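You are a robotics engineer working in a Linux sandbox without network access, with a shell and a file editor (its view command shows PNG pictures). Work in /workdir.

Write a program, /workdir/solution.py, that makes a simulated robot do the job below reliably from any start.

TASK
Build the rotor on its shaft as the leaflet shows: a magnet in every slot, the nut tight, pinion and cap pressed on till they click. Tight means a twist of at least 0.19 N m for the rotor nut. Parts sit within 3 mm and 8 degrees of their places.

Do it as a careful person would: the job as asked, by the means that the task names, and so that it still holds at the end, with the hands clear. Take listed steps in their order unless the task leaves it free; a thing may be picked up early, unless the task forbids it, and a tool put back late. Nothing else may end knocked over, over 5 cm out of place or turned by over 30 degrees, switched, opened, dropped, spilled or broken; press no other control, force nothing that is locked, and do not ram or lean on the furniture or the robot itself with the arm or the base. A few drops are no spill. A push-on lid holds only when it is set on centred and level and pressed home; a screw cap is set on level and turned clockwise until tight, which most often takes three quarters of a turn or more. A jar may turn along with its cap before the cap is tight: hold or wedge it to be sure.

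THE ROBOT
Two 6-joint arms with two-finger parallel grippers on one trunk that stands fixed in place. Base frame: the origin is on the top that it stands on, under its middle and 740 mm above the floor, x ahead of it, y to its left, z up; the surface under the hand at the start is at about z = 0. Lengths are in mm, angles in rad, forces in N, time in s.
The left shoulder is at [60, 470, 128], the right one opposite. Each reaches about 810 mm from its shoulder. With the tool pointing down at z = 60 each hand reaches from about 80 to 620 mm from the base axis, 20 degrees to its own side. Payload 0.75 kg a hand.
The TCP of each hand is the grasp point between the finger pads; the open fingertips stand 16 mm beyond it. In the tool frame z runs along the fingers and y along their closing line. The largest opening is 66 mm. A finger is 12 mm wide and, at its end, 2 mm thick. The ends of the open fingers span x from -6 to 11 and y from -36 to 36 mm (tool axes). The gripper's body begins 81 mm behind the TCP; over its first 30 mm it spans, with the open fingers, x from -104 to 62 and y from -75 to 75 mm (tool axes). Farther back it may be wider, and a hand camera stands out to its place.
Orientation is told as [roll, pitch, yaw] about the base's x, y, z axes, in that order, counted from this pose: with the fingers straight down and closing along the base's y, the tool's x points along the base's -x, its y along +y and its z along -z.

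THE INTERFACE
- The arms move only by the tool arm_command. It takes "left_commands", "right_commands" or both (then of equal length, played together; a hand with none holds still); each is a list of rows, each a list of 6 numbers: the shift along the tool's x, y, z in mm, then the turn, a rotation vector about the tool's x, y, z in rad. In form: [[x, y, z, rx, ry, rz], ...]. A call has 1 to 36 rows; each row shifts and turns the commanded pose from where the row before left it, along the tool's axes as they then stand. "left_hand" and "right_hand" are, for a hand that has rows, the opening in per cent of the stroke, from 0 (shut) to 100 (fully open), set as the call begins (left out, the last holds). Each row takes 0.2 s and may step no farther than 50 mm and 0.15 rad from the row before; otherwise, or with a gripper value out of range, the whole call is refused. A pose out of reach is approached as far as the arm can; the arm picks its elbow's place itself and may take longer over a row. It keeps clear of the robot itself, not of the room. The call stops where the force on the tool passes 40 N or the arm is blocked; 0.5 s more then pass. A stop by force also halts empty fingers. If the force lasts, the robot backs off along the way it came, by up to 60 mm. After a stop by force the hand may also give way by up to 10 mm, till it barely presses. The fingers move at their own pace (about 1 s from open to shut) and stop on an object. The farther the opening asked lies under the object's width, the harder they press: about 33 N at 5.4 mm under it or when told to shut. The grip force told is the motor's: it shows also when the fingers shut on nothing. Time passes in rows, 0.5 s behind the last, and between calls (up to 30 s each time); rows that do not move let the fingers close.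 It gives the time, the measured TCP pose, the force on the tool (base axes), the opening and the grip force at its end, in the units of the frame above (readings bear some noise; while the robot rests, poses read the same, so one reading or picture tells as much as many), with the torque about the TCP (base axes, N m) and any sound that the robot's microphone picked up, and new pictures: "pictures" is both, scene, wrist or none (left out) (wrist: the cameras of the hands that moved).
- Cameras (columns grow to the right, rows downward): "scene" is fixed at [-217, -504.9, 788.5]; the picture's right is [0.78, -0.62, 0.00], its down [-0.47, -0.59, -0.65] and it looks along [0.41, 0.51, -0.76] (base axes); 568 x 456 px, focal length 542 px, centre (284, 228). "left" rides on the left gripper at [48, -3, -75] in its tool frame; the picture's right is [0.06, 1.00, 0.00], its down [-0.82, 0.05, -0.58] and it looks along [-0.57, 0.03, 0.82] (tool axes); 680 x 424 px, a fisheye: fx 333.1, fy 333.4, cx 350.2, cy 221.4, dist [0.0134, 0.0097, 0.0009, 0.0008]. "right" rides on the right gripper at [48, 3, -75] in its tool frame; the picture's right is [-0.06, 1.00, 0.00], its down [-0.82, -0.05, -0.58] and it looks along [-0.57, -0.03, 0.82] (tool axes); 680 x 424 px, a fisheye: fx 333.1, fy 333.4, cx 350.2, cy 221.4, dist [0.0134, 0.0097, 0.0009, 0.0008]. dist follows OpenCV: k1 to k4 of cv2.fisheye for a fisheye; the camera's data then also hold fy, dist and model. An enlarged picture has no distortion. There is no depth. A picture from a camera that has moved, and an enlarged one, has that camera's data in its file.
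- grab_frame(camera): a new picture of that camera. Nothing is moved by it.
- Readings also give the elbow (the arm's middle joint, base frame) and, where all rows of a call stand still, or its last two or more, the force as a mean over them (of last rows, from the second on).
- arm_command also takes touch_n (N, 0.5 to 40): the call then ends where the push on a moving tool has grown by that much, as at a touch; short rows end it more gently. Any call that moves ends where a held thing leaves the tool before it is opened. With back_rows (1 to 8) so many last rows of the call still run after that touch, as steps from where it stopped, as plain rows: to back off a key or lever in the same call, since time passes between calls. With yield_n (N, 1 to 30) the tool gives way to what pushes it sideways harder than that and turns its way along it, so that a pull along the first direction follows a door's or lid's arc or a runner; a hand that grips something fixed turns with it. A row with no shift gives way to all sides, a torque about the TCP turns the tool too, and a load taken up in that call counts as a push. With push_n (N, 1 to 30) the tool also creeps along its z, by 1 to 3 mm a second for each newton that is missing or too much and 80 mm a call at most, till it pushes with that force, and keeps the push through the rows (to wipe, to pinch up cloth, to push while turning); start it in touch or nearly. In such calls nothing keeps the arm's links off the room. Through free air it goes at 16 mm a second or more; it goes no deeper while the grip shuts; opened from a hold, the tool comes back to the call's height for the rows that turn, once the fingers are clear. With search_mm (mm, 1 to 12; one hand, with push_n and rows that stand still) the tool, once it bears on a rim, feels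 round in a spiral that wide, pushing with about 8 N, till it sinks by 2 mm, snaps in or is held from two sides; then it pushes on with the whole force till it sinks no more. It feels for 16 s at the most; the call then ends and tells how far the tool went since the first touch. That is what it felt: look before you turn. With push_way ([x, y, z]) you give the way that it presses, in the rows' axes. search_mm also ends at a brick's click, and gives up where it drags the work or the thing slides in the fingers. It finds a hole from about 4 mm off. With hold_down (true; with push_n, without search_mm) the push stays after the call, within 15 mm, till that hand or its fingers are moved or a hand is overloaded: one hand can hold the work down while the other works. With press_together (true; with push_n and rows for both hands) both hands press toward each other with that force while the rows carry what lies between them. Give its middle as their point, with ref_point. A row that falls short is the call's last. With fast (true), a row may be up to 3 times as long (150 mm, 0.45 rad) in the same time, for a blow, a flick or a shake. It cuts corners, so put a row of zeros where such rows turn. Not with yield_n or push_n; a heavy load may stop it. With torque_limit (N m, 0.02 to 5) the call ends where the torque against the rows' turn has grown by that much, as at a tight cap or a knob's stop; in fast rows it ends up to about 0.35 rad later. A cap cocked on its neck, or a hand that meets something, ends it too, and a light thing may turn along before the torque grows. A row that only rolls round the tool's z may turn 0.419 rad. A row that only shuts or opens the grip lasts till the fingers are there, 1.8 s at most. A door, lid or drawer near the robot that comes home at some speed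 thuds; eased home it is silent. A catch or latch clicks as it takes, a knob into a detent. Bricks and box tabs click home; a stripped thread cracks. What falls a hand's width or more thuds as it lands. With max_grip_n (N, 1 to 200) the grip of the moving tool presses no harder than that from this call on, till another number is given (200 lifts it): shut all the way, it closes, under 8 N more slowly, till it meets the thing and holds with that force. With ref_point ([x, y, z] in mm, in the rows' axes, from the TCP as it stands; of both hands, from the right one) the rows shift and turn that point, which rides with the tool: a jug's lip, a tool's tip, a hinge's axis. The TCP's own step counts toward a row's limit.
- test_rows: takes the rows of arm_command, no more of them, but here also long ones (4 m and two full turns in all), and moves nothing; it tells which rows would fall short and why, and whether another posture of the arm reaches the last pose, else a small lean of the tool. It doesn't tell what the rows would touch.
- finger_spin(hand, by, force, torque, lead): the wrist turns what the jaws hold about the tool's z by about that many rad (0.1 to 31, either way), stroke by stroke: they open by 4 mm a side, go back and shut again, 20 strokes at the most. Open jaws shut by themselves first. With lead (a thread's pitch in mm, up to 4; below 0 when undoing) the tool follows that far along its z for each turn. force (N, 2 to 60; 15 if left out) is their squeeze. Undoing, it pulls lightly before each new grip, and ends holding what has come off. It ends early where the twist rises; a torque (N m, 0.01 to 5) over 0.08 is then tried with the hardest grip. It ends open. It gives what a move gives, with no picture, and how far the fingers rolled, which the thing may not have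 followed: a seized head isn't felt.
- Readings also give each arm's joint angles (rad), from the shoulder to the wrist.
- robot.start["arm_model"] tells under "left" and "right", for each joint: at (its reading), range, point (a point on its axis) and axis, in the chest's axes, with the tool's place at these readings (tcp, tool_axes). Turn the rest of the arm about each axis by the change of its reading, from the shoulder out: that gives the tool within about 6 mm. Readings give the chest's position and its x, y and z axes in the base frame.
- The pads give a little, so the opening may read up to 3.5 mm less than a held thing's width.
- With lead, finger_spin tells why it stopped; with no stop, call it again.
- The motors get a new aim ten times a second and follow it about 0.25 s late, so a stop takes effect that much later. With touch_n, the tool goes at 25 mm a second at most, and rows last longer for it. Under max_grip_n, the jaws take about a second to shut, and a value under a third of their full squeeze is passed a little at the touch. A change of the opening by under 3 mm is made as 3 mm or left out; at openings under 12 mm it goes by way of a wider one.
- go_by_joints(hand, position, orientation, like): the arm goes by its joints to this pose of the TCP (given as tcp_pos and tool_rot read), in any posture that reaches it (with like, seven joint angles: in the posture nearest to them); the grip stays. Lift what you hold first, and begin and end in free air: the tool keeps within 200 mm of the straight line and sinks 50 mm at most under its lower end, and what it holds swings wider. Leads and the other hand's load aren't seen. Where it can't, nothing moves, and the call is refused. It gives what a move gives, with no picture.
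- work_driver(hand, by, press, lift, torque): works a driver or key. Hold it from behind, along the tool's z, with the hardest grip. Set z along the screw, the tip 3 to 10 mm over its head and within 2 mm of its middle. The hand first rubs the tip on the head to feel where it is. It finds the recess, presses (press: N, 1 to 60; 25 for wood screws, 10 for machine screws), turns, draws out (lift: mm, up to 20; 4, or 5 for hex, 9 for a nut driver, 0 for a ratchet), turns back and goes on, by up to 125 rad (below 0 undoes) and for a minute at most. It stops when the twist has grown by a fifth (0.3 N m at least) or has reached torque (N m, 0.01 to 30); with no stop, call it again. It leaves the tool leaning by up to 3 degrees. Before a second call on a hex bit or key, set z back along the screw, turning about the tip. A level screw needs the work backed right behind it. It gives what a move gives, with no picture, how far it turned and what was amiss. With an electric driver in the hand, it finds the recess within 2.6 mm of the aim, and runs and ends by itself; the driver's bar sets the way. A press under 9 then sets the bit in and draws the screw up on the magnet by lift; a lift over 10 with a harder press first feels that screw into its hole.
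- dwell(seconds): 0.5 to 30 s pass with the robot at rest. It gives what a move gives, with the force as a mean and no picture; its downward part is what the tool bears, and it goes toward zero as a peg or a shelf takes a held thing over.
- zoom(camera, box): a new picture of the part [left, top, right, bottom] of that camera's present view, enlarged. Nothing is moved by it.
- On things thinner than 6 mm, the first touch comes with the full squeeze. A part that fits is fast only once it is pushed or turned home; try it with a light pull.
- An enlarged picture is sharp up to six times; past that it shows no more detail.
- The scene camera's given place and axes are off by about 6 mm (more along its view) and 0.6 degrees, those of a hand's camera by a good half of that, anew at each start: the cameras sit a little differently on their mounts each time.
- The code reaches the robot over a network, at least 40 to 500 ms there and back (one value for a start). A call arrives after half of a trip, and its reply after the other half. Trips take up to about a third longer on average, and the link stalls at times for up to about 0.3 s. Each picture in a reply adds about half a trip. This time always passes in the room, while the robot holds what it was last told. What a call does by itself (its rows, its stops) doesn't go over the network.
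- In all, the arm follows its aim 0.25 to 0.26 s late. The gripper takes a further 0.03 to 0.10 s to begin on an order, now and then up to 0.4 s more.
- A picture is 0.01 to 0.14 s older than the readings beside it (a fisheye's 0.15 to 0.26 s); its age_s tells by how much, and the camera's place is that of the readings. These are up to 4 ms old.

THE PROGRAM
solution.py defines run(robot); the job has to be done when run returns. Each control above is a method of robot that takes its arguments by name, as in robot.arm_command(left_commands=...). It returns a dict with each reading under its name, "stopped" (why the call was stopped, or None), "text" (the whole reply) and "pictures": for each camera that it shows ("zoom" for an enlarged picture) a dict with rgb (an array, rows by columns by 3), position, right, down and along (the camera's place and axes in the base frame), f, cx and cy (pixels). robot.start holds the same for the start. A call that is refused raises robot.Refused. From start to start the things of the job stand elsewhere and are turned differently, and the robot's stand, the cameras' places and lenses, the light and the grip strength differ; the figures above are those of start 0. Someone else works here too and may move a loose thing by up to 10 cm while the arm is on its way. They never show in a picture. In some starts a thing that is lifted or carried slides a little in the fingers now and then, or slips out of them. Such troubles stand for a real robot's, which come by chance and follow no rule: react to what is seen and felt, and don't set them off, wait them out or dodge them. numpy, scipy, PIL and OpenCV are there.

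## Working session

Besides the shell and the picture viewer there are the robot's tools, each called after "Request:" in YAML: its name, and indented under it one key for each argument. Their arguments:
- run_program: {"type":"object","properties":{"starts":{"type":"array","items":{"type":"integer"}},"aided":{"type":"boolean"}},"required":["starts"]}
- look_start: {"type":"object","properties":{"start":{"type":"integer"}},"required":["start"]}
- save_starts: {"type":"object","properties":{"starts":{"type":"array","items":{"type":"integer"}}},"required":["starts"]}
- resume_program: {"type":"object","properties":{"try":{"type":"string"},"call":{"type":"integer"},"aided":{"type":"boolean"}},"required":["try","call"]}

Start 0 reads:
clock: 0.0
left_tcp_pos: [287.2, 43.0, 258.4]
left_tool_rot: [0.015, 0.007, -0.002]
left_wrist_force: [0.5, 0.7, -0.4]
left_ft_torque: [-0.01, 0.0, 0.0]
left_width: 66.1
left_gripper_force: 0.1
left_joint angles: [1.082, 0.541, 0.0, 0.677, 0.0, 1.939, 1.08]
left_elbow: [156.2, 287.9, 353.9]
right_tcp_pos: [354.7, -296.2, 260.5]
right_tool_rot: [-0.005, 0.009, 0.002]
right_wrist_force: [-0.1, -1.1, -1.5]
right_ft_torque: [-0.01, -0.03, 0.0]
right_width: 66.1
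right_gripper_force: 0.1
right_joint angles: [0.532, -0.045, 0.0, 1.517, 0.0, 1.681, 0.531]
right_elbow: [99.0, -447.1, 429.9]
chest position: [0.1, 0.0, 128.0]
chest axes: [[1.0, 0.0, 0.0], [0.0, 1.0, 0.0], [0.0, 0.0, 1.0]]
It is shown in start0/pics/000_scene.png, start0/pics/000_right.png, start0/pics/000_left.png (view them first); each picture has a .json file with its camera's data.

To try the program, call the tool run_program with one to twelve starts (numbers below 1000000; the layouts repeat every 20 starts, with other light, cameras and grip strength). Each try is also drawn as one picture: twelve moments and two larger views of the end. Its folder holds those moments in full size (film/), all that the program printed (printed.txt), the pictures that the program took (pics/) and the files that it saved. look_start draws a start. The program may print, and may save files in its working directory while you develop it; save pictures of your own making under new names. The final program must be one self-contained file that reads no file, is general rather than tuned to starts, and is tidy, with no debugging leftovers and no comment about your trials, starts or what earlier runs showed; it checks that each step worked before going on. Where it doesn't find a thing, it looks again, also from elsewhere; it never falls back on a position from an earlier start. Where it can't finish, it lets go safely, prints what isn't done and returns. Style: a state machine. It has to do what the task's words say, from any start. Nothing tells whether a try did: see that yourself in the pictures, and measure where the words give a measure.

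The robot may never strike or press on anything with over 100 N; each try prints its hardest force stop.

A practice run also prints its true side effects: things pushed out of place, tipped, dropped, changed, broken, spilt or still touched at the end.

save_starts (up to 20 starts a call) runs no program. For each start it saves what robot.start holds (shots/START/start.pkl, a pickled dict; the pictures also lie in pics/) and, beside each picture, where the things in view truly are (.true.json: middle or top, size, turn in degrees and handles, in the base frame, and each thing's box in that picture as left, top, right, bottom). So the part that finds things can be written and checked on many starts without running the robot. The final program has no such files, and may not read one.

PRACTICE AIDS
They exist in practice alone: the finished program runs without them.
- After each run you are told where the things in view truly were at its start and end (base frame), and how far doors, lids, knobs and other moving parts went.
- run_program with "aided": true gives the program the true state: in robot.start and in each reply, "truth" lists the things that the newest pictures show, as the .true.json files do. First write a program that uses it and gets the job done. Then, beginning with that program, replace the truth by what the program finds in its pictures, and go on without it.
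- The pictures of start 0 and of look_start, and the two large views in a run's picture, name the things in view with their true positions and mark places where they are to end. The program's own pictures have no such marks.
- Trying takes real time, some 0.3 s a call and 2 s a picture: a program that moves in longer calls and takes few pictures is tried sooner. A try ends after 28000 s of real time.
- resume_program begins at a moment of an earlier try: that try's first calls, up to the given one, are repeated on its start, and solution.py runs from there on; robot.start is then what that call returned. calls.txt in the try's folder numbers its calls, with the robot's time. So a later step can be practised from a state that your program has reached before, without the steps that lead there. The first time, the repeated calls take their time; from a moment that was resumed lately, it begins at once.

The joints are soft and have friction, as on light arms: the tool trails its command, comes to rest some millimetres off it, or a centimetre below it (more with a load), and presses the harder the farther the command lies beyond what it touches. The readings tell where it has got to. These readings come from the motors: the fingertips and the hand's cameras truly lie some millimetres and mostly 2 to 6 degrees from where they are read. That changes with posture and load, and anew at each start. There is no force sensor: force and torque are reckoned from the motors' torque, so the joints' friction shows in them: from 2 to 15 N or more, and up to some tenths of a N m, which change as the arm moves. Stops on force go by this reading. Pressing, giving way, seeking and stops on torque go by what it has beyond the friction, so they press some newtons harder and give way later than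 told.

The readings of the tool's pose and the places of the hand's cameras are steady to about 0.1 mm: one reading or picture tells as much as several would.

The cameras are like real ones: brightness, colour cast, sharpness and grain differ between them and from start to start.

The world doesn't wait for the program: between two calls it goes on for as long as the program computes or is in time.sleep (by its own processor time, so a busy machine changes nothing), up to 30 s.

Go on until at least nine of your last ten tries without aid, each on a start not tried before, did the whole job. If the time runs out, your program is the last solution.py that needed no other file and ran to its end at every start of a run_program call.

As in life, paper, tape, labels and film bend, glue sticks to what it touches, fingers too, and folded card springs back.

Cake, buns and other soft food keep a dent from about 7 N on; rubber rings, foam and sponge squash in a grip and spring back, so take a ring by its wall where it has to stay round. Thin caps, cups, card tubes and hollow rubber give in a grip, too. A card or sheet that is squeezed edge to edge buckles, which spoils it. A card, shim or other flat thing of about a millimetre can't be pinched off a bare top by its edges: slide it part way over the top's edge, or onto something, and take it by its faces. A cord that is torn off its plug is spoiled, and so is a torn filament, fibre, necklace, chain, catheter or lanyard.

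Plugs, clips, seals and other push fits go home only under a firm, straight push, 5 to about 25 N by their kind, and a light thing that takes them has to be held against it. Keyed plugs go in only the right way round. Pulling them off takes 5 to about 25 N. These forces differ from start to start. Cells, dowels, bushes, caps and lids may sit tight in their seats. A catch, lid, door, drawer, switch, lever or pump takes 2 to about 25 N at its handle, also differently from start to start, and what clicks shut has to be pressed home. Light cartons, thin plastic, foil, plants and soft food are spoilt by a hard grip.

```bash
cd /workdir; ls -laR . | head -50; nproc; free -g; python3 -c "import numpy, scipy, cv2, PIL; print(numpy.__version__, scipy.__version__, cv2.__version__, PIL.__version__)"; pip list 2>/dev/null | head -80
```

```text
.:
total 16
drwxr-xr-x  4 agent agent 4096 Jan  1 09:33 .
drwxr-xr-x 22 root  root  4096 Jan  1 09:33 ..
drwxr-xr-x  2 agent agent 4096 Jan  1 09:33 pics
drwxr-xr-x  3 agent agent 4096 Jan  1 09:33 start0

./pics:
total 8
drwxr-xr-x 2 agent agent 4096 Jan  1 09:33 .
drwxr-xr-x 4 agent agent 4096 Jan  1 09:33 ..

./start0:
total 12
drwxr-xr-x 3 agent agent 4096 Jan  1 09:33 .
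drwxr-xr-x 4 agent agent 4096 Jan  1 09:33 ..
drwxr-xr-x 2 agent agent 4096 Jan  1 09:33 pics

./start0/pics:
total 1176
drwxr-xr-x 2 agent agent   4096 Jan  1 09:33 .
drwxr-xr-x 3 agent agent   4096 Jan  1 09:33 ..
-rw-r--r-- 1 agent agent    269 Jan  1  1970 000_left.json
-rw-r--r-- 1 agent agent 408464 Jan  1  1970 000_left.png
-rw-r--r-- 1 agent agent    271 Jan  1  1970 000_right.json
-rw-r--r-- 1 agent agent 347155 Jan  1  1970 000_right.png
-rw-r--r-- 1 agent agent    197 Jan  1  1970 000_scene.json
-rw-r--r-- 1 agent agent 425486 Jan  1  1970 000_scene.png
2
               total        used        free      shared  buff/cache   available
Mem:               3           0           3           0           0           3
Swap:              0           0           0
2.3.5 1.16.1 4.12.0 12.3.0
```

View /workdir/start0/pics/000_scene.png

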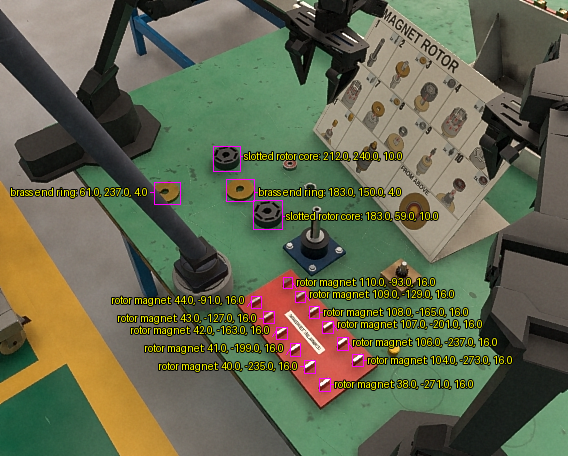

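View /workdir/start0/pics/000_right.png

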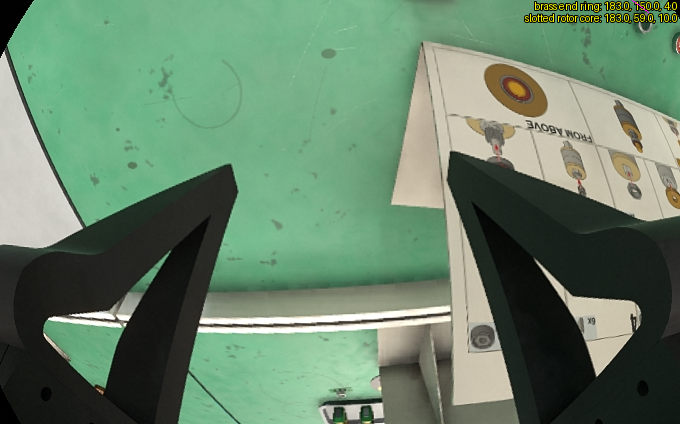

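View /workdir/start0/pics/000_left.png

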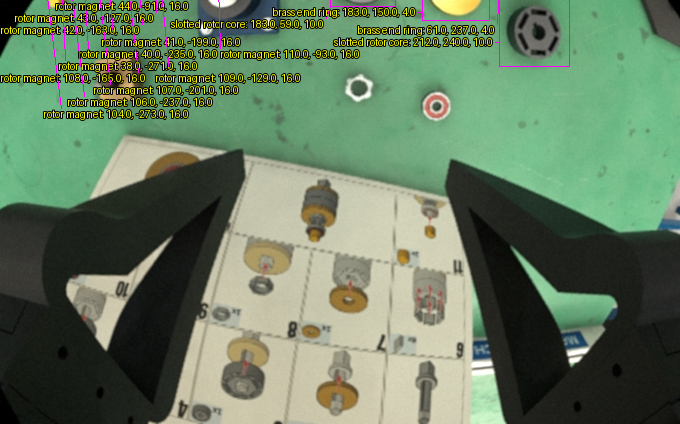

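Request:
save_starts:
  starts: [0,1,2,3,4,5,6,7,8,9,10,11,12,13,14,15,16,17,18,19]

```text
shots/0: start.pkl, pics/000_scene.true.json, pics/000_right.true.json, pics/000_left.true.json
shots/1: start.pkl, pics/000_scene.true.json, pics/000_right.true.json, pics/000_left.true.json
shots/2: start.pkl, pics/000_scene.true.json, pics/000_right.true.json, pics/000_left.true.json
shots/3: start.pkl, pics/000_scene.true.json, pics/000_right.true.json, pics/000_left.true.json
shots/4: start.pkl, pics/000_scene.true.json, pics/000_right.true.json, pics/000_left.true.json
shots/5: start.pkl, pics/000_scene.true.json, pics/000_right.true.json, pics/000_left.true.json
shots/6: start.pkl, pics/000_scene.true.json, pics/000_right.true.json, pics/000_left.true.json
shots/7: start.pkl, pics/000_scene.true.json, pics/000_right.true.json, pics/000_left.true.json
shots/8: start.pkl, pics/000_scene.true.json, pics/000_right.true.json, pics/000_left.true.json
shots/9: start.pkl, pics/000_scene.true.json, pics/000_right.true.json, pics/000_left.true.json
shots/10: start.pkl, pics/000_scene.true.json, pics/000_right.true.json, pics/000_left.true.json
shots/11: start.pkl, pics/000_scene.true.json, pics/000_right.true.json, pics/000_left.true.json
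shots/12: start.pkl, pics/000_scene.true.json, pics/000_right.true.json, pics/000_left.true.json
shots/13: start.pkl, pics/000_scene.true.json, pics/000_right.true.json, pics/000_left.true.json
shots/14: start.pkl, pics/000_scene.true.json, pics/000_right.true.json, pics/000_left.true.json
shots/15: start.pkl, pics/000_scene.true.json, pics/000_right.true.json, pics/000_left.true.json
shots/16: start.pkl, pics/000_scene.true.json, pics/000_right.true.json, pics/000_left.true.json
shots/17: start.pkl, pics/000_scene.true.json, pics/000_right.true.json, pics/000_left.true.json
shots/18: start.pkl, pics/000_scene.true.json, pics/000_right.true.json, pics/000_left.true.json
shots/19: start.pkl, pics/000_scene.true.json, pics/000_right.true.json, pics/000_left.true.json
```

```bash
cd /workdir; cat start0/pics/*.json; ls shots shots/0 shots/0/pics; cat shots/0/pics/*scene*.true.json
```

```text
{"position": [239.1, 39.0, 333.2], "right": [-0.0586, 0.9982, 0.0161], "down": [0.8209, 0.0391, 0.5698], "along": [0.5682, 0.0465, -0.8217], "f": 333.1, "cx": 350.2, "cy": 221.4, "fy": 333.4, "dist": [0.0134, 0.0097, 0.0009, 0.0008], "model": "fisheye", "age_s": 0.219}{"position": [307.1, -292.9, 336.0], "right": [0.0584, 0.9983, -0.0055], "down": [0.822, -0.0449, 0.5677], "along": [0.5665, -0.0376, -0.8232], "f": 333.1, "cx": 350.2, "cy": 221.4, "fy": 333.4, "dist": [0.0134, 0.0097, 0.0009, 0.0008], "model": "fisheye", "age_s": 0.24}{"position": [-217.0, -504.9, 788.5], "right": [0.7816, -0.6238, 0.0], "down": [-0.4738, -0.5937, -0.6504], "along": [0.4057, 0.5084, -0.7596], "f": 542.5, "cx": 284.0, "cy": 228.0, "age_s": 0.074}shots:
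0
1
10
11
12
13
14
15
16
17
18
19
2
3
4
5
6
7
8
9

shots/0:
pics
start.pkl

shots/0/pics:
000_left.json
000_left.png
000_left.true.json
000_right.json
000_right.png
000_right.true.json
000_scene.json
000_scene.png
000_scene.true.json
{"time_s": 0.0, "things": [{"name": "brass end ring", "centre": [183.0, 150.0, 4.0], "size": [56.0, 56.0, 8.0], "yaw": -164.0, "tilt": 0, "foot_top_z": [0.0, 8.0], "box": [226, 179, 254, 201]}, {"name": "brass end ring", "centre": [61.0, 237.0, 4.0], "size": [56.0, 56.0, 8.0], "yaw": 163.0, "tilt": 0, "foot_top_z": [0.0, 8.0], "box": [154, 182, 180, 204]}, {"name": "slotted rotor core", "centre": [183.0, 59.0, 10.0], "size": [56.0, 56.0, 20.0], "yaw": 154.0, "tilt": 0, "foot_top_z": [0.0, 20.0], "box": [253, 200, 282, 229]}, {"name": "slotted rotor core", "centre": [212.0, 240.0, 10.0], "size": [56.0, 56.0, 20.0], "yaw": -141.0, "tilt": 0, "foot_top_z": [0.0, 20.0], "box": [213, 146, 240, 171]}, {"name": "rotor magnet", "centre": [44.0, -91.0, 16.0], "size": [5.0, 18.0, 20.0], "yaw": -92.0, "tilt": 0, "foot_top_z": [6.0, 26.0], "box": [251, 296, 261, 308]}, {"name": "rotor magnet", "centre": [43.0, -127.0, 16.0], "size": [5.0, 18.0, 20.0], "yaw": -92.0, "tilt": 0, "foot_top_z": [6.0, 26.0], "box": [263, 311, 274, 323]}, {"name": "rotor magnet", "centre": [42.0, -163.0, 16.0], "size": [5.0, 18.0, 20.0], "yaw": -92.0, "tilt": 0, "foot_top_z": [6.0, 26.0], "box": [276, 327, 287, 339]}, {"name": "rotor magnet", "centre": [41.0, -199.0, 16.0], "size": [5.0, 18.0, 20.0], "yaw": -92.0, "tilt": 0, "foot_top_z": [6.0, 26.0], "box": [290, 343, 300, 356]}, {"name": "rotor magnet", "centre": [40.0, -235.0, 16.0], "size": [5.0, 18.0, 20.0], "yaw": -92.0, "tilt": 0, "foot_top_z": [6.0, 26.0], "box": [304, 360, 315, 373]}, {"name": "rotor magnet", "centre":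 [38.0, -271.0, 16.0], "size": [5.0, 18.0, 20.0], "yaw": -92.0, "tilt": 0, "foot_top_z": [6.0, 26.0], "box": [319, 378, 330, 391]}, {"name": "rotor magnet", "centre": [110.0, -93.0, 16.0], "size": [5.0, 18.0, 20.0], "yaw": -92.0, "tilt": 0, "foot_top_z": [6.0, 26.0], "box": [283, 277, 292, 288]}, {"name": "rotor magnet", "centre": [109.0, -129.0, 16.0], "size": [5.0, 18.0, 20.0], "yaw": -92.0, "tilt": 0, "foot_top_z": [6.0, 26.0], "box": [295, 291, 305, 302]}, {"name": "rotor magnet", "centre": [108.0, -165.0, 16.0], "size": [5.0, 18.0, 20.0], "yaw": -92.0, "tilt": 0, "foot_top_z": [6.0, 26.0], "box": [309, 306, 319, 318]}, {"name": "rotor magnet", "centre": [107.0, -201.0, 16.0], "size": [5.0, 18.0, 20.0], "yaw": -92.0, "tilt": 0, "foot_top_z": [6.0, 26.0], "box": [322, 321, 333, 333]}, {"name": "rotor magnet", "centre": [106.0, -237.0, 16.0], "size": [5.0, 18.0, 20.0], "yaw": -92.0, "tilt": 0, "foot_top_z": [6.0, 26.0], "box": [337, 337, 348, 350]}, {"name": "rotor magnet", "centre": [104.0, -273.0, 16.0], "size": [5.0, 18.0, 20.0], "yaw": -92.0, "tilt": 0, "foot_top_z": [6.0, 26.0], "box": [352, 354, 363, 366]}]}
```

```bash
cd /workdir; python3 -c "
import pickle, numpy as np
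np.set_printoptions(suppress=True, precision=4)
s=pickle.load(open('shots/0/start.pkl','rb'))
for k,v in s.items():
    if k=='pictures':
        for c,p in v.items():
            print(c,{a:(b if a!='rgb' else b.shape) for a,b in p.items()})
    else: print(k,':',v)
"
python3 -c "
from PIL import Image
ims=[Image.open(f'/workdir/shots/{i}/pics/000_scene.png') for i in range(20)]
w,h=ims[0].size
for k in range(4):
    M=Image.new('RGB',(w*3,h*2))
    for j in range(6):
        if k*6+j<20: M.paste(ims[k*6+j],((j%3)*w,(j//3)*h))
    M.save(f'/tmp/m{k}.png')
"
```

```text
stopped : None
text : clock: 0.0
left_tcp_pos: [287.2, 43.0, 258.4]
left_tool_rot: [0.015, 0.007, -0.002]
left_wrist_force: [0.5, 0.7, -0.4]
left_ft_torque: [-0.01, 0.0, 0.0]
left_width: 66.1
left_gripper_force: 0.1
left_joint angles: [1.082, 0.541, 0.0, 0.677, 0.0, 1.939, 1.08]
left_elbow: [156.2, 287.9, 353.9]
right_tcp_pos: [354.7, -296.2, 260.5]
right_tool_rot: [-0.005, 0.009, 0.002]
right_wrist_force: [-0.1, -1.1, -1.5]
right_ft_torque: [-0.01, -0.03, 0.0]
right_width: 66.1
right_gripper_force: 0.1
right_joint angles: [0.532, -0.045, 0.0, 1.517, 0.0, 1.681, 0.531]
right_elbow: [99.0, -447.1, 429.9]
chest position: [0.1, 0.0, 128.0]
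chest axes: [[1.0, 0.0, 0.0], [0.0, 1.0, 0.0], [0.0, 0.0, 1.0]]
clock : 0.0
left_tcp_pos : [287.2, 43.0, 258.4]
left_tool_rot : [0.015, 0.007, -0.002]
left_wrist_force : [0.5, 0.7, -0.4]
left_ft_torque : [-0.01, 0.0, 0.0]
left_width : 66.1
left_gripper_force : 0.1
left_joint angles : [1.082, 0.541, 0.0, 0.677, 0.0, 1.939, 1.08]
left_elbow : [156.2, 287.9, 353.9]
right_tcp_pos : [354.7, -296.2, 260.5]
right_tool_rot : [-0.005, 0.009, 0.002]
right_wrist_force : [-0.1, -1.1, -1.5]
right_ft_torque : [-0.01, -0.03, 0.0]
right_width : 66.1
right_gripper_force : 0.1
right_joint angles : [0.532, -0.045, 0.0, 1.517, 0.0, 1.681, 0.531]
right_elbow : [99.0, -447.1, 429.9]
chest position : [0.1, 0.0, 128.0]
chest axes : [[1.0, 0.0, 0.0], [0.0, 1.0, 0.0], [0.0, 0.0, 1.0]]
scene {'position': array([-217. , -504.9,  788.5]), 'right': array([ 0.7816, -0.6238,  0.    ]), 'down': array([-0.4738, -0.5937, -0.6504]), 'along': array([ 0.4057,  0.5084, -0.7596]), 'f': 542.5, 'cx': 284.0, 'cy': 228.0, 'age_s': 0.074, 'rgb': (456, 568, 3)}
right {'position': array([ 307.1, -292.9,  336. ]), 'right': array([ 0.0584,  0.9983, -0.0055]), 'down': array([ 0.822 , -0.0449,  0.5677]), 'along': array([ 0.5665, -0.0376, -0.8232]), 'f': 333.1, 'cx': 350.2, 'cy': 221.4, 'fy': 333.4, 'dist': array([0.0134, 0.0097, 0.0009, 0.0008]), 'model': 'fisheye', 'age_s': 0.24, 'rgb': (424, 680, 3)}
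left {'position': array([239.1,  39. , 333.2]), 'right': array([-0.0586,  0.9982,  0.0161]), 'down': array([0.8209, 0.0391, 0.5698]), 'along': array([ 0.5682,  0.0465, -0.8217]), 'f': 333.1, 'cx': 350.2, 'cy': 221.4, 'fy': 333.4, 'dist': array([0.0134, 0.0097, 0.0009, 0.0008]), 'model': 'fisheye', 'age_s': 0.219, 'rgb': (424, 680, 3)}
arm_model : {'left': {'at': [1.08245, 0.54123, 0.0, 0.67754, -0.00052, 1.93958, 1.08001], 'range': [[-3.05433, 3.05433], [-1.81514, 1.22173], [0.0, 0.0], [0.03491, 3.10669], [-3.05433, 3.05433], [-1.8326, 2.19911], [-3.05433, 3.05433]], 'point': [[60.0, 470.0, -48.0], [60.0, 470.0, 0.0], [60.0, 470.0, 0.0], [156.4, 288.4, 226.5], [244.5, 122.6, 295.4], [288.6, 39.7, 329.9], [287.8, 41.3, 225.2]], 'axis': [[0.0, 0.0, -1.0], [0.8831, 0.4691, 0.0], [0.0, 0.0, 0.0], [0.8831, 0.4691, 0.0], [-0.4404, 0.829, -0.3448], [0.883, 0.4693, 0.0005], [0.0074, -0.0151, 0.9999]], 'slides': [False, False, False, False, False, False, False], 'tcp': [287.1, 42.8, 130.2], 'tool_axes': [[-1.0, 0.0014, 0.0067], [0.0015, 0.9999, 0.0151], [-0.0067, 0.0151, -0.9999]]}, 'right': {'at': [0.53302, -0.04608, 0.0, 1.51704, 0.00017, 1.68145, 0.53128], 'range': [[-3.05433, 3.05433], [-1.81514, 1.22173], [0.0, 0.0], [0.03491, 3.10669], [-3.05433, 3.05433], [-1.8326, 2.19911], [-3.05433, 3.05433]], 'point': [[60.0, -470.0, -48.0], [60.0, -470.0, 0.0], [60.0, -470.0, 0.0], [99.3, -446.8, 302.5], [270.7, -345.7, 322.4], [356.4, -295.1, 332.4], [355.4, -295.7, 227.6]], 'axis': [[0.0, 0.0, 1.0], [-0.5081, 0.8613, 0.0], [0.0, 0.0, 0.0], [-0.5081, 0.8613, 0.0], [0.857, 0.5056, 0.0997], [-0.5081, 0.8613, 0.0001], [-0.0094, -0.0054, -0.9999]], 'slides': [False, False, False, False, False, False, False], 'tcp': [354.6, -296.2, 132.6], 'tool_axes': [[-1.0, -0.001, 0.0086], [-0.001, 1.0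, -0.0054], [-0.0086, -0.0054, -0.9999]]}}
```

View /tmp/m0.png

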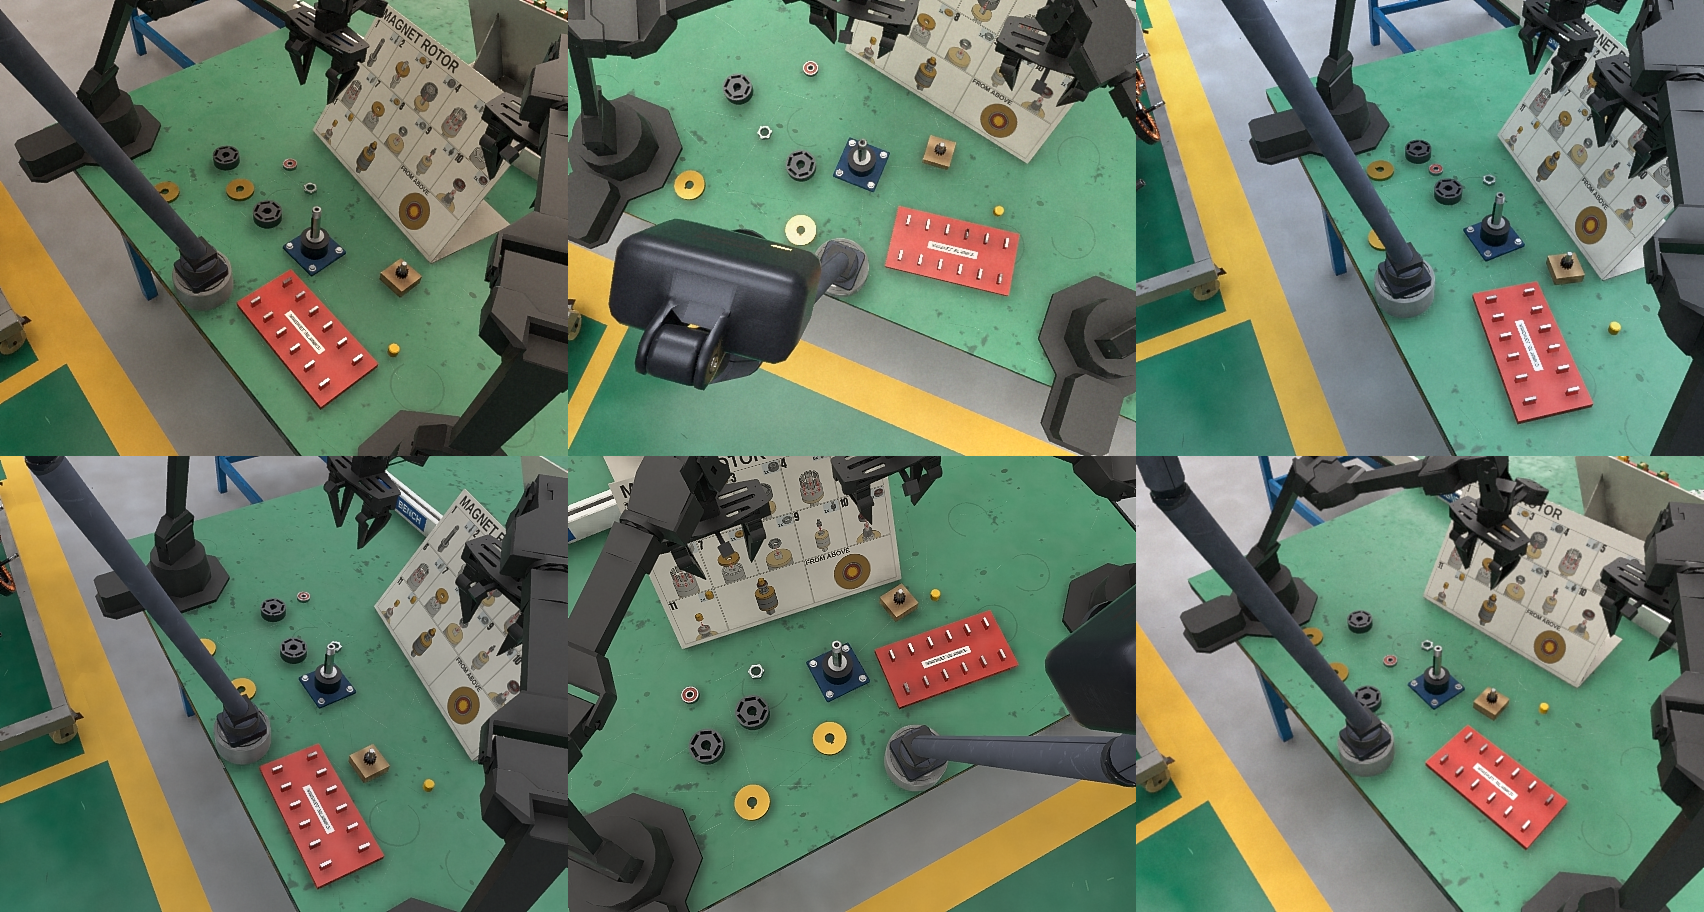

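View /tmp/m1.png

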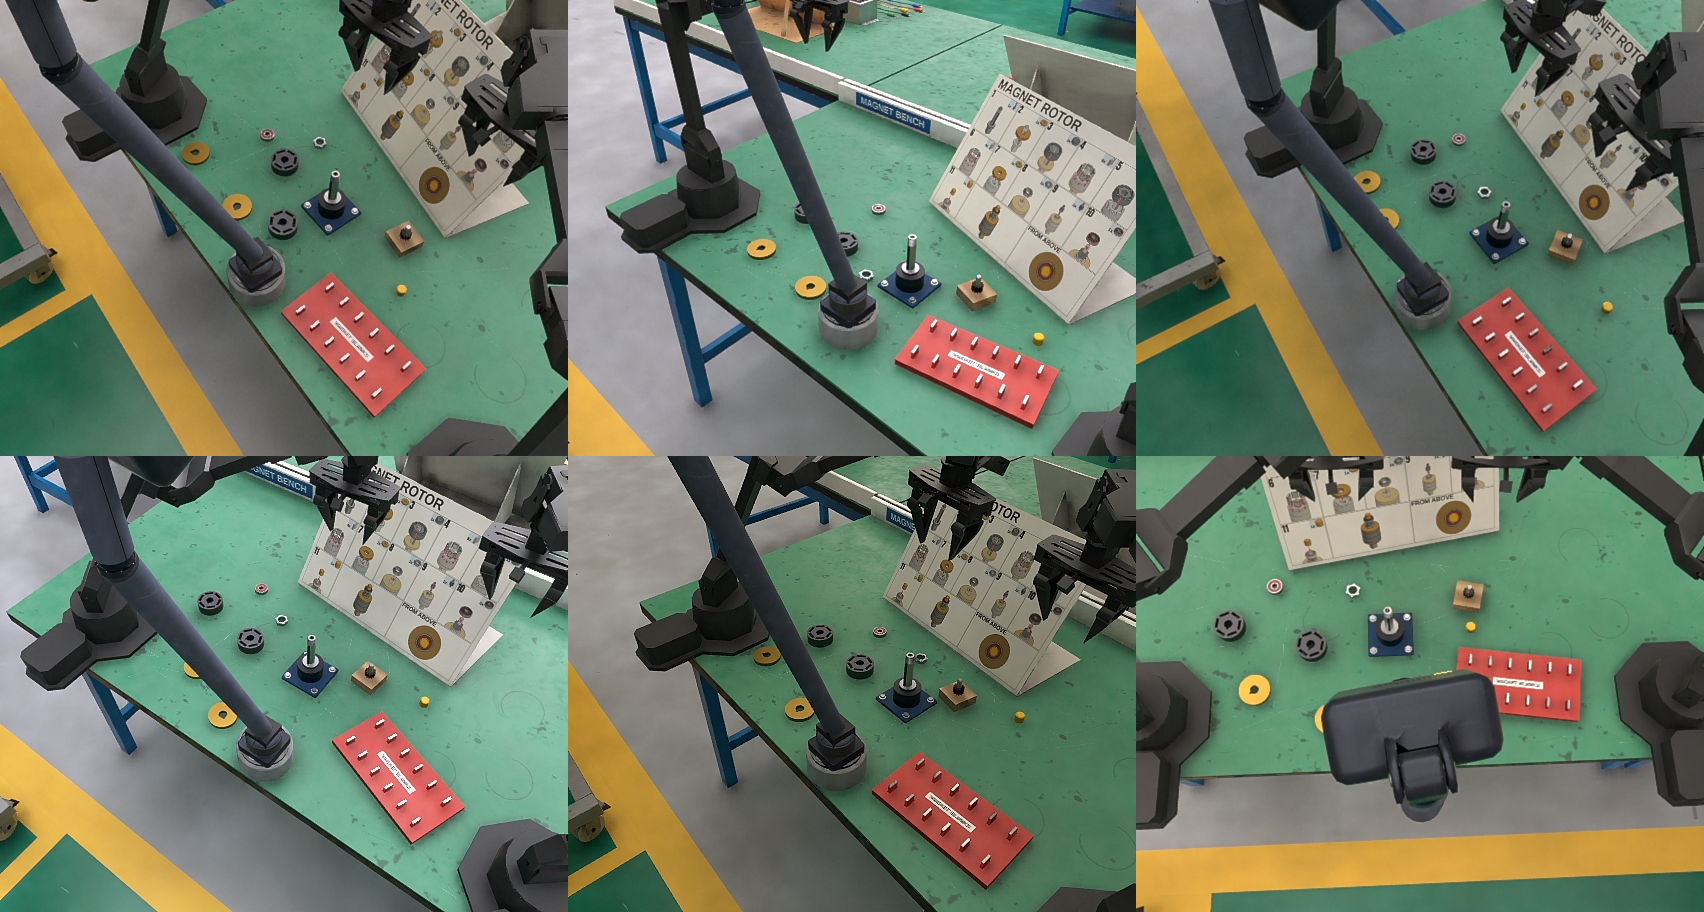

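View /tmp/m2.png

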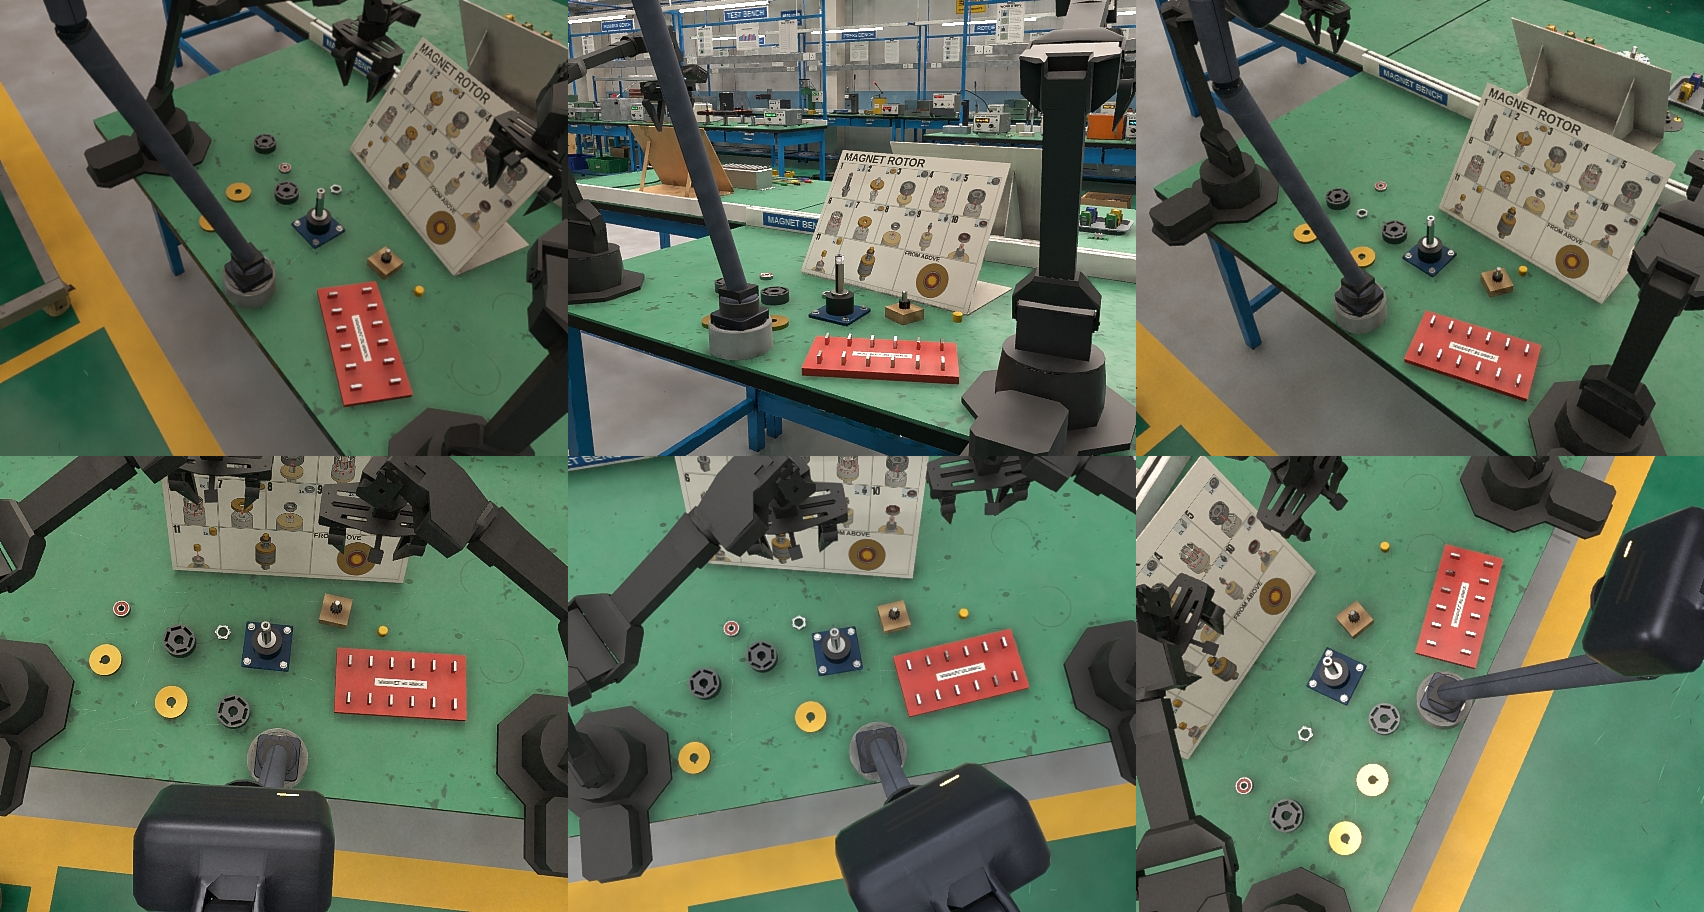

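View /tmp/m3.png

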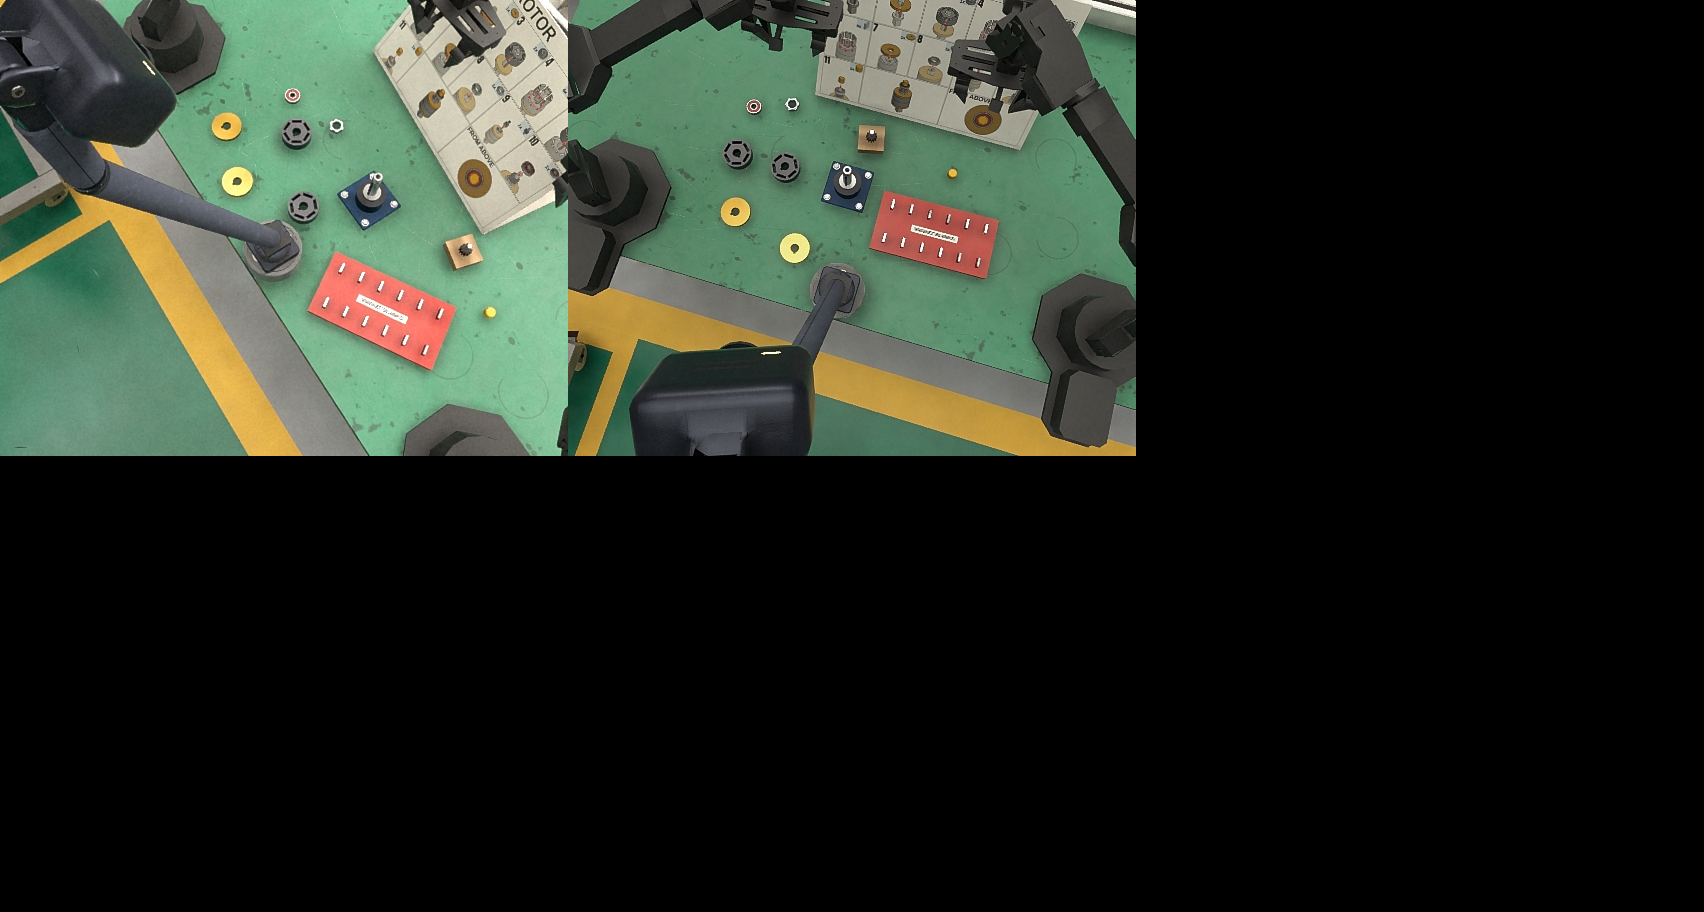

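```bash
cd /workdir; python3 -c "
import json,pickle
for i in range(20):
    T={}
    for c in ['scene','left','right']:
        for t in json.load(open(f'shots/{i}/pics/000_{c}.true.json'))['things']:
            T[(t['name'],tuple(t['centre']))]=t
    s=pickle.load(open(f'shots/{i}/start.pkl','rb'))
    out=[]
    mags=[t for t in T.values() if 'magnet' in t['name']]
    for t in T.values():
        if 'magnet' not in t['name']: out.append(f\"{t['name'][:5]}{[int(x) for x in t['centre'][:2]]}y{t['yaw']:.0f}\")
    import numpy as np
    m=np.array([t['centre'] for t in mags])
    print(i,' '.join(out),len(mags),m.mean(0).round(),mags[0]['yaw'], s['arm_model']['left']['point'][1],s['left_tcp_pos'],s['right_tcp_pos'],s['chest position'], np.round(s['pictures']['scene']['position']), s['pictures']['scene']['f'])
"
cat > solution.py <<'E'
import numpy as np
from PIL import Image
def run(robot):
    p=robot.start['pictures']['scene']
    def proj(X):
        d=np.array(X)-p['position']; z=d@p['along']
        return p['cx']+p['f']*(d@p['right'])/z, p['cy']+p['f']*(d@p['down'])/z
    for box in [[300,80,420,180],[400,100,540,220],[300,160,420,260],[400,190,540,310],[250,195,340,285],[320,245,400,305],[150,170,270,270],[270,300,410,410]]:
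        r=robot.zoom(camera='scene',box=box)
        z=r['pictures']['zoom']
        print(r['text'], z['rgb'].shape, {k:v for k,v in z.items() if k!='rgb'})
E
```

```text
0 brass[183, 150]y-164 brass[61, 237]y163 slott[183, 59]y154 slott[212, 240]y-141 12 [  74. -182.   16.] -92.0 [60.0, 470.0, 0.0] [287.2, 43.0, 258.4] [354.7, -296.2, 260.5] [0.1, 0.0, 128.0] [-217. -505.  788.] 542.5
1 brass[40, 95]y-160 brass[41, 322]y154 slott[153, 143]y-172 slott[251, 319]y-179 12 [ 108. -174.   16.] -81.0 [60.0, 470.0, 0.0] [278.0, 83.0, 282.7] [308.7, -172.4, 260.9] [0.0, 0.1, 128.1] [-133.  -78.  990.] 545.0
2 brass[16, 126]y-161 brass[83, 298]y138 slott[178, 178]y161 slott[177, 312]y176 12 [ 130. -180.   16.] -103.0 [60.0, 470.0, 0.0] [328.8, 133.7, 259.7] [265.7, -116.5, 302.4] [0.1, -0.2, 127.9] [-222. -496.  786.] 556.2
3 brass[45, 106]y-130 brass[18, 242]y160 slott[183, 148]y-176 slott[200, 276]y-129 12 [  51. -183.   16.] -93.0 [60.0, 470.0, 0.0] [269.0, 109.6, 296.2] [306.0, -178.7, 299.9] [-0.1, -0.2, 128.1] [-179. -500.  807.] 526.4
4 brass[99, 107]y-178 brass[61, 265]y163 slott[198, 203]y-167 slott[178, 293]y-173 12 [ 135. -140.   16.] -97.0 [60.0, 470.0, 0.0] [323.7, 144.9, 259.8] [277.7, -83.3, 291.7] [0.1, -0.0, 128.2] [-167.  196.  949.] 577.9
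5 brass[59, 198]y-136 brass[75, 321]y138 slott[69, 96]y167 slott[186, 289]y-136 12 [ 135. -193.   16.] -84.0 [60.0, 470.0, 0.0] [288.2, 38.3, 258.5] [345.5, -236.2, 260.7] [0.1, 0.0, 128.0] [-253. -454.  804.] 516.3
6 brass[58, 150]y-149 brass[63, 311]y140 slott[103, 63]y168 slott[193, 181]y-134 12 [  62. -185.   16.] -86.0 [60.0, 470.0, 0.0] [282.4, 68.8, 285.1] [316.5, -159.5, 259.7] [0.1, -0.1, 127.9] [-218. -373.  870.] 544.0
7 brass[22, 117]y-172 brass[33, 268]y166 slott[150, 156]y-173 slott[176, 287]y-165 12 [  70. -208.   16.] -79.0 [60.0, 470.0, 0.0] [396.9, 469.7, 277.3] [322.6, -412.7, 281.9] [0.1, 0.1, 128.1] [-520. -512.  760.] 608.2
8 brass[32, 192]y-151 brass[49, 297]y171 slott[164, 184]y168 slott[192, 302]y-163 12 [  95. -174.   16.] -88.0 [60.0, 470.0, 0.0] [316.2, 161.6, 260.1] [275.1, -92.6, 303.5] [-0.2, 0.1, 128.1] [-237. -361.  892.] 541.7
9 brass[22, 118]y-126 brass[81, 235]y-179 slott[195, 187]y143 slott[229, 328]y-164 12 [ 106. -207.   16.] -112.0 [60.0, 470.0, 0.0] [347.3, 72.2, 259.0] [344.5, -237.4, 260.7] [-0.1, -0.1, 128.0] [-345. -303.  855.] 529.5
10 brass[30, 148]y-164 brass[69, 320]y118 slott[191, 166]y133 slott[192, 299]y-158 12 [  74. -187.   16.] -86.0 [60.0, 470.0, 0.0] [282.2, 67.5, 291.7] [304.0, -182.1, 260.9] [-0.2, -0.1, 128.0] [-360. -474.  734.] 545.4
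11 brass[42, 151]y-131 brass[102, 290]y132 slott[181, 186]y170 slott[227, 340]y172 pinio[307, 259]y-113 11 [  95. -194.   16.] -99.0 [60.0, 470.0, 0.0] [336.9, 111.5, 259.0] [326.0, -138.9, 260.2] [0.1, 0.0, 128.0] [-198.   -3. 1032.] 579.7
12 brass[25, 187]y-143 brass[117, 228]y-173 slott[202, 158]y162 slott[259, 329]y-168 12 [  97. -213.   16.] -117.0 [60.0, 470.0, 0.0] [338.2, 107.8, 259.3] [339.4, -245.4, 260.7] [0.1, 0.1, 128.0] [-259. -470.  802.] 485.4
13 brass[99, 15]y-171 brass[54, 104]y154 slott[199, 91]y134 slott[198, 213]y-169 12 [  70. -220.   16.] -65.0 [60.0, 470.0, 0.0] [300.7, 470.5, 326.3] [305.5, -445.6, 357.3] [-0.0, 0.1, 128.0] [-668. -631.  404.] 596.0
14 brass[104, 97]y-141 brass[77, 239]y156 slott[201, 90]y156 slott[198, 263]y-161 12 [  61. -224.   16.] -71.0 [60.0, 470.0, 0.0] [396.4, 470.7, 256.0] [373.4, -465.7, 261.1] [-0.1, 0.0, 128.0] [-452. -515.  904.] 573.8
15 brass[82, 194]y-162 brass[145, 319]y125 slott[75, 84]y172 slott[191, 194]y-129 12 [ 156. -198.   16.] -88.0 [60.0, 470.0, 0.0] [335.3, 115.6, 259.7] [269.0, -108.4, 287.9] [-0.0, -0.0, 128.0] [-105.  -20. 1011.] 594.3
16 brass[85, 108]y163 brass[48, 324]y-175 slott[212, 179]y176 slott[179, 289]y-178 12 [ 119. -176.   16.] -86.0 [60.0, 470.0, 0.0] [278.3, 82.2, 288.5] [300.4, -187.7, 260.1] [-0.0, -0.1, 128.1] [-100.   47. 1002.] 548.9
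17 brass[55, 182]y-155 brass[54, 292]y140 slott[84, 75]y-160 slott[162, 301]y-139 12 [  50. -183.   16.] -80.0 [60.0, 470.0, 0.0] [330.5, 128.0, 260.1] [266.1, -116.0, 297.9] [-0.1, -0.0, 128.2] [ -39.  190. 1027.] 566.7
18 brass[19, 150]y-175 brass[61, 257]y164 slott[91, 41]y-175 slott[162, 170]y-154 12 [ 102. -184.   16.] -59.0 [60.0, 470.0, 0.0] [346.1, 78.1, 258.6] [335.9, -249.6, 261.1] [0.2, -0.1, 127.9] [-129. -226.  991.] 581.1
19 brass[56, 102]y-166 brass[91, 232]y138 slott[201, 166]y148 slott[200, 264]y-133 12 [ 156. -144.   16.] -89.0 [60.0, 470.0, 0.0] [316.2, 161.3, 290.3] [323.0, -145.5, 260.2] [-0.3, -0.2, 127.9] [ -59.  -48. 1031.] 542.0
```

Request:
run_program:
  starts: [14]

```text
start 14: the program ran to its end; ended at 2 s after 8 calls; force stops 0; side effects: none; picture: runs/002_start14/film.png
truly, at the start (base frame, mm): brass end ring middle [104.0, 97.0, 4.0], turned -141.0 degrees; brass end ring middle [77.0, 239.0, 4.0], turned 156.0 degrees; slotted rotor core middle [201.0, 90.0, 10.0], turned 156.0 degrees; slotted rotor core middle [198.0, 263.0, 10.0], turned -161.0 degrees; rotor magnet middle [0.0, -150.0, 16.0], turned -71.0 degrees; rotor magnet middle [12.0, -184.0, 16.0], turned -71.0 degrees; rotor magnet middle [24.0, -218.0, 16.0], turned -71.0 degrees; rotor magnet middle [36.0, -252.0, 16.0], turned -71.0 degrees; rotor magnet middle [48.0, -286.0, 16.0], turned -71.0 degrees; rotor magnet middle [60.0, -320.0, 16.0], turned -71.0 degrees; rotor magnet middle [62.0, -128.0, 16.0], turned -71.0 degrees; rotor magnet middle [74.0, -162.0, 16.0], turned -71.0 degrees; rotor magnet middle [86.0, -196.0, 16.0], turned -71.0 degrees; rotor magnet middle [98.0, -230.0, 16.0], turned -71.0 degrees; rotor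 magnet middle [110.0, -264.0, 16.0], turned -71.0 degrees; rotor magnet middle [122.0, -298.0, 16.0], turned -71.0 degrees
truly, at the end (base frame, mm): brass end ring middle [104.0, 97.0, 4.0], turned -141.0 degrees; brass end ring middle [77.0, 239.0, 4.0], turned 156.0 degrees; slotted rotor core middle [201.0, 90.0, 10.0], turned 156.0 degrees; slotted rotor core middle [198.0, 263.0, 10.0], turned -161.0 degrees; rotor magnet middle [0.0, -150.0, 16.0], turned -71.0 degrees; rotor magnet middle [12.0, -184.0, 16.0], turned -71.0 degrees; rotor magnet middle [24.0, -218.0, 16.0], turned -71.0 degrees; rotor magnet middle [36.0, -252.0, 16.0], turned -71.0 degrees; rotor magnet middle [48.0, -286.0, 16.0], turned -71.0 degrees; rotor magnet middle [60.0, -320.0, 16.0], turned -71.0 degrees; rotor magnet middle [62.0, -128.0, 16.0], turned -71.0 degrees; rotor magnet middle [74.0, -162.0, 16.0], turned -71.0 degrees; rotor magnet middle [86.0, -196.0, 16.0], turned -71.0 degrees; rotor magnet middle [98.0, -230.0, 16.0], turned -71.0 degrees; rotor magnet middle [110.0, -264.0, 16.0], turned -71.0 degrees; rotor magnet middle [122.0, -298.0, 16.0], turned -71.0 degrees
4.56 times; it has an f, cx and cy of its own (456, 568, 3) {'position': array([-452.5, -515.4,  904. ]), 'right': array([ 0.6355, -0.7721,  0.    ]), 'down': array([-0.5412, -0.4455, -0.7132]), 'along': array([ 0.5506,  0.4532, -0.701 ]), 'f': 2616.7, 'cx': -62.6, 'cy': 674.9, 'age_s': 0.057}
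3.80 times; it has an f, cx and cy of its own (456, 568, 3) {'position': array([-452.5, -515.4,  904. ]), 'right': array([ 0.6355, -0.7721,  0.    ]), 'down': array([-0.5412, -0.4455, -0.7132]), 'along': array([ 0.5506,  0.4532, -0.701 ]), 'f': 2180.6, 'cx': -422.8, 'cy': 486.4, 'age_s': 0.087}
4.56 times; it has an f, cx and cy of its own (456, 568, 3) {'position': array([-452.5, -515.4,  904. ]), 'right': array([ 0.6355, -0.7721,  0.    ]), 'down': array([-0.5412, -0.4455, -0.7132]), 'along': array([ 0.5506,  0.4532, -0.701 ]), 'f': 2616.7, 'cx': -62.6, 'cy': 310.1, 'age_s': 0.106}
3.80 times; it has an f, cx and cy of its own (456, 568, 3) {'position': array([-452.5, -515.4,  904. ]), 'right': array([ 0.6355, -0.7721,  0.    ]), 'down': array([-0.5412, -0.4455, -0.7132]), 'along': array([ 0.5506,  0.4532, -0.701 ]), 'f': 2180.6, 'cx': -422.8, 'cy': 144.4, 'age_s': 0.089}
5.07 times; it has an f, cx and cy of its own (456, 568, 3) {'position': array([-452.5, -515.4,  904. ]), 'right': array([ 0.6355, -0.7721,  0.    ]), 'down': array([-0.5412, -0.4455, -0.7132]), 'along': array([ 0.5506,  0.4532, -0.701 ]), 'f': 2907.5, 'cx': 228.3, 'cy': 167.2, 'age_s': 0.108}
7.10 times; it has an f, cx and cy of its own (456, 568, 3) {'position': array([-452.5, -515.4,  904. ]), 'right': array([ 0.6355, -0.7721,  0.    ]), 'down': array([-0.5412, -0.4455, -0.7132]), 'along': array([ 0.5506,  0.4532, -0.701 ]), 'f': 4074.3, 'cx': -255.6, 'cy': -105.7, 'age_s': 0.054}
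4.56 times; it has an f, cx and cy of its own (456, 568, 3) {'position': array([-452.5, -515.4,  904. ]), 'right': array([ 0.6355, -0.7721,  0.    ]), 'down': array([-0.5412, -0.4455, -0.7132]), 'along': array([ 0.5506,  0.4532, -0.701 ]), 'f': 2616.7, 'cx': 621.4, 'cy': 264.5, 'age_s': 0.053}
4.06 times; it has an f, cx and cy of its own (456, 568, 3) {'position': array([-452.5, -515.4,  904. ]), 'right': array([ 0.6355, -0.7721,  0.    ]), 'down': array([-0.5412, -0.4455, -0.7132]), 'along': array([ 0.5506,  0.4532, -0.701 ]), 'f': 2328.1, 'cx': 56.8, 'cy': -287.3, 'age_s': 0.083}
```

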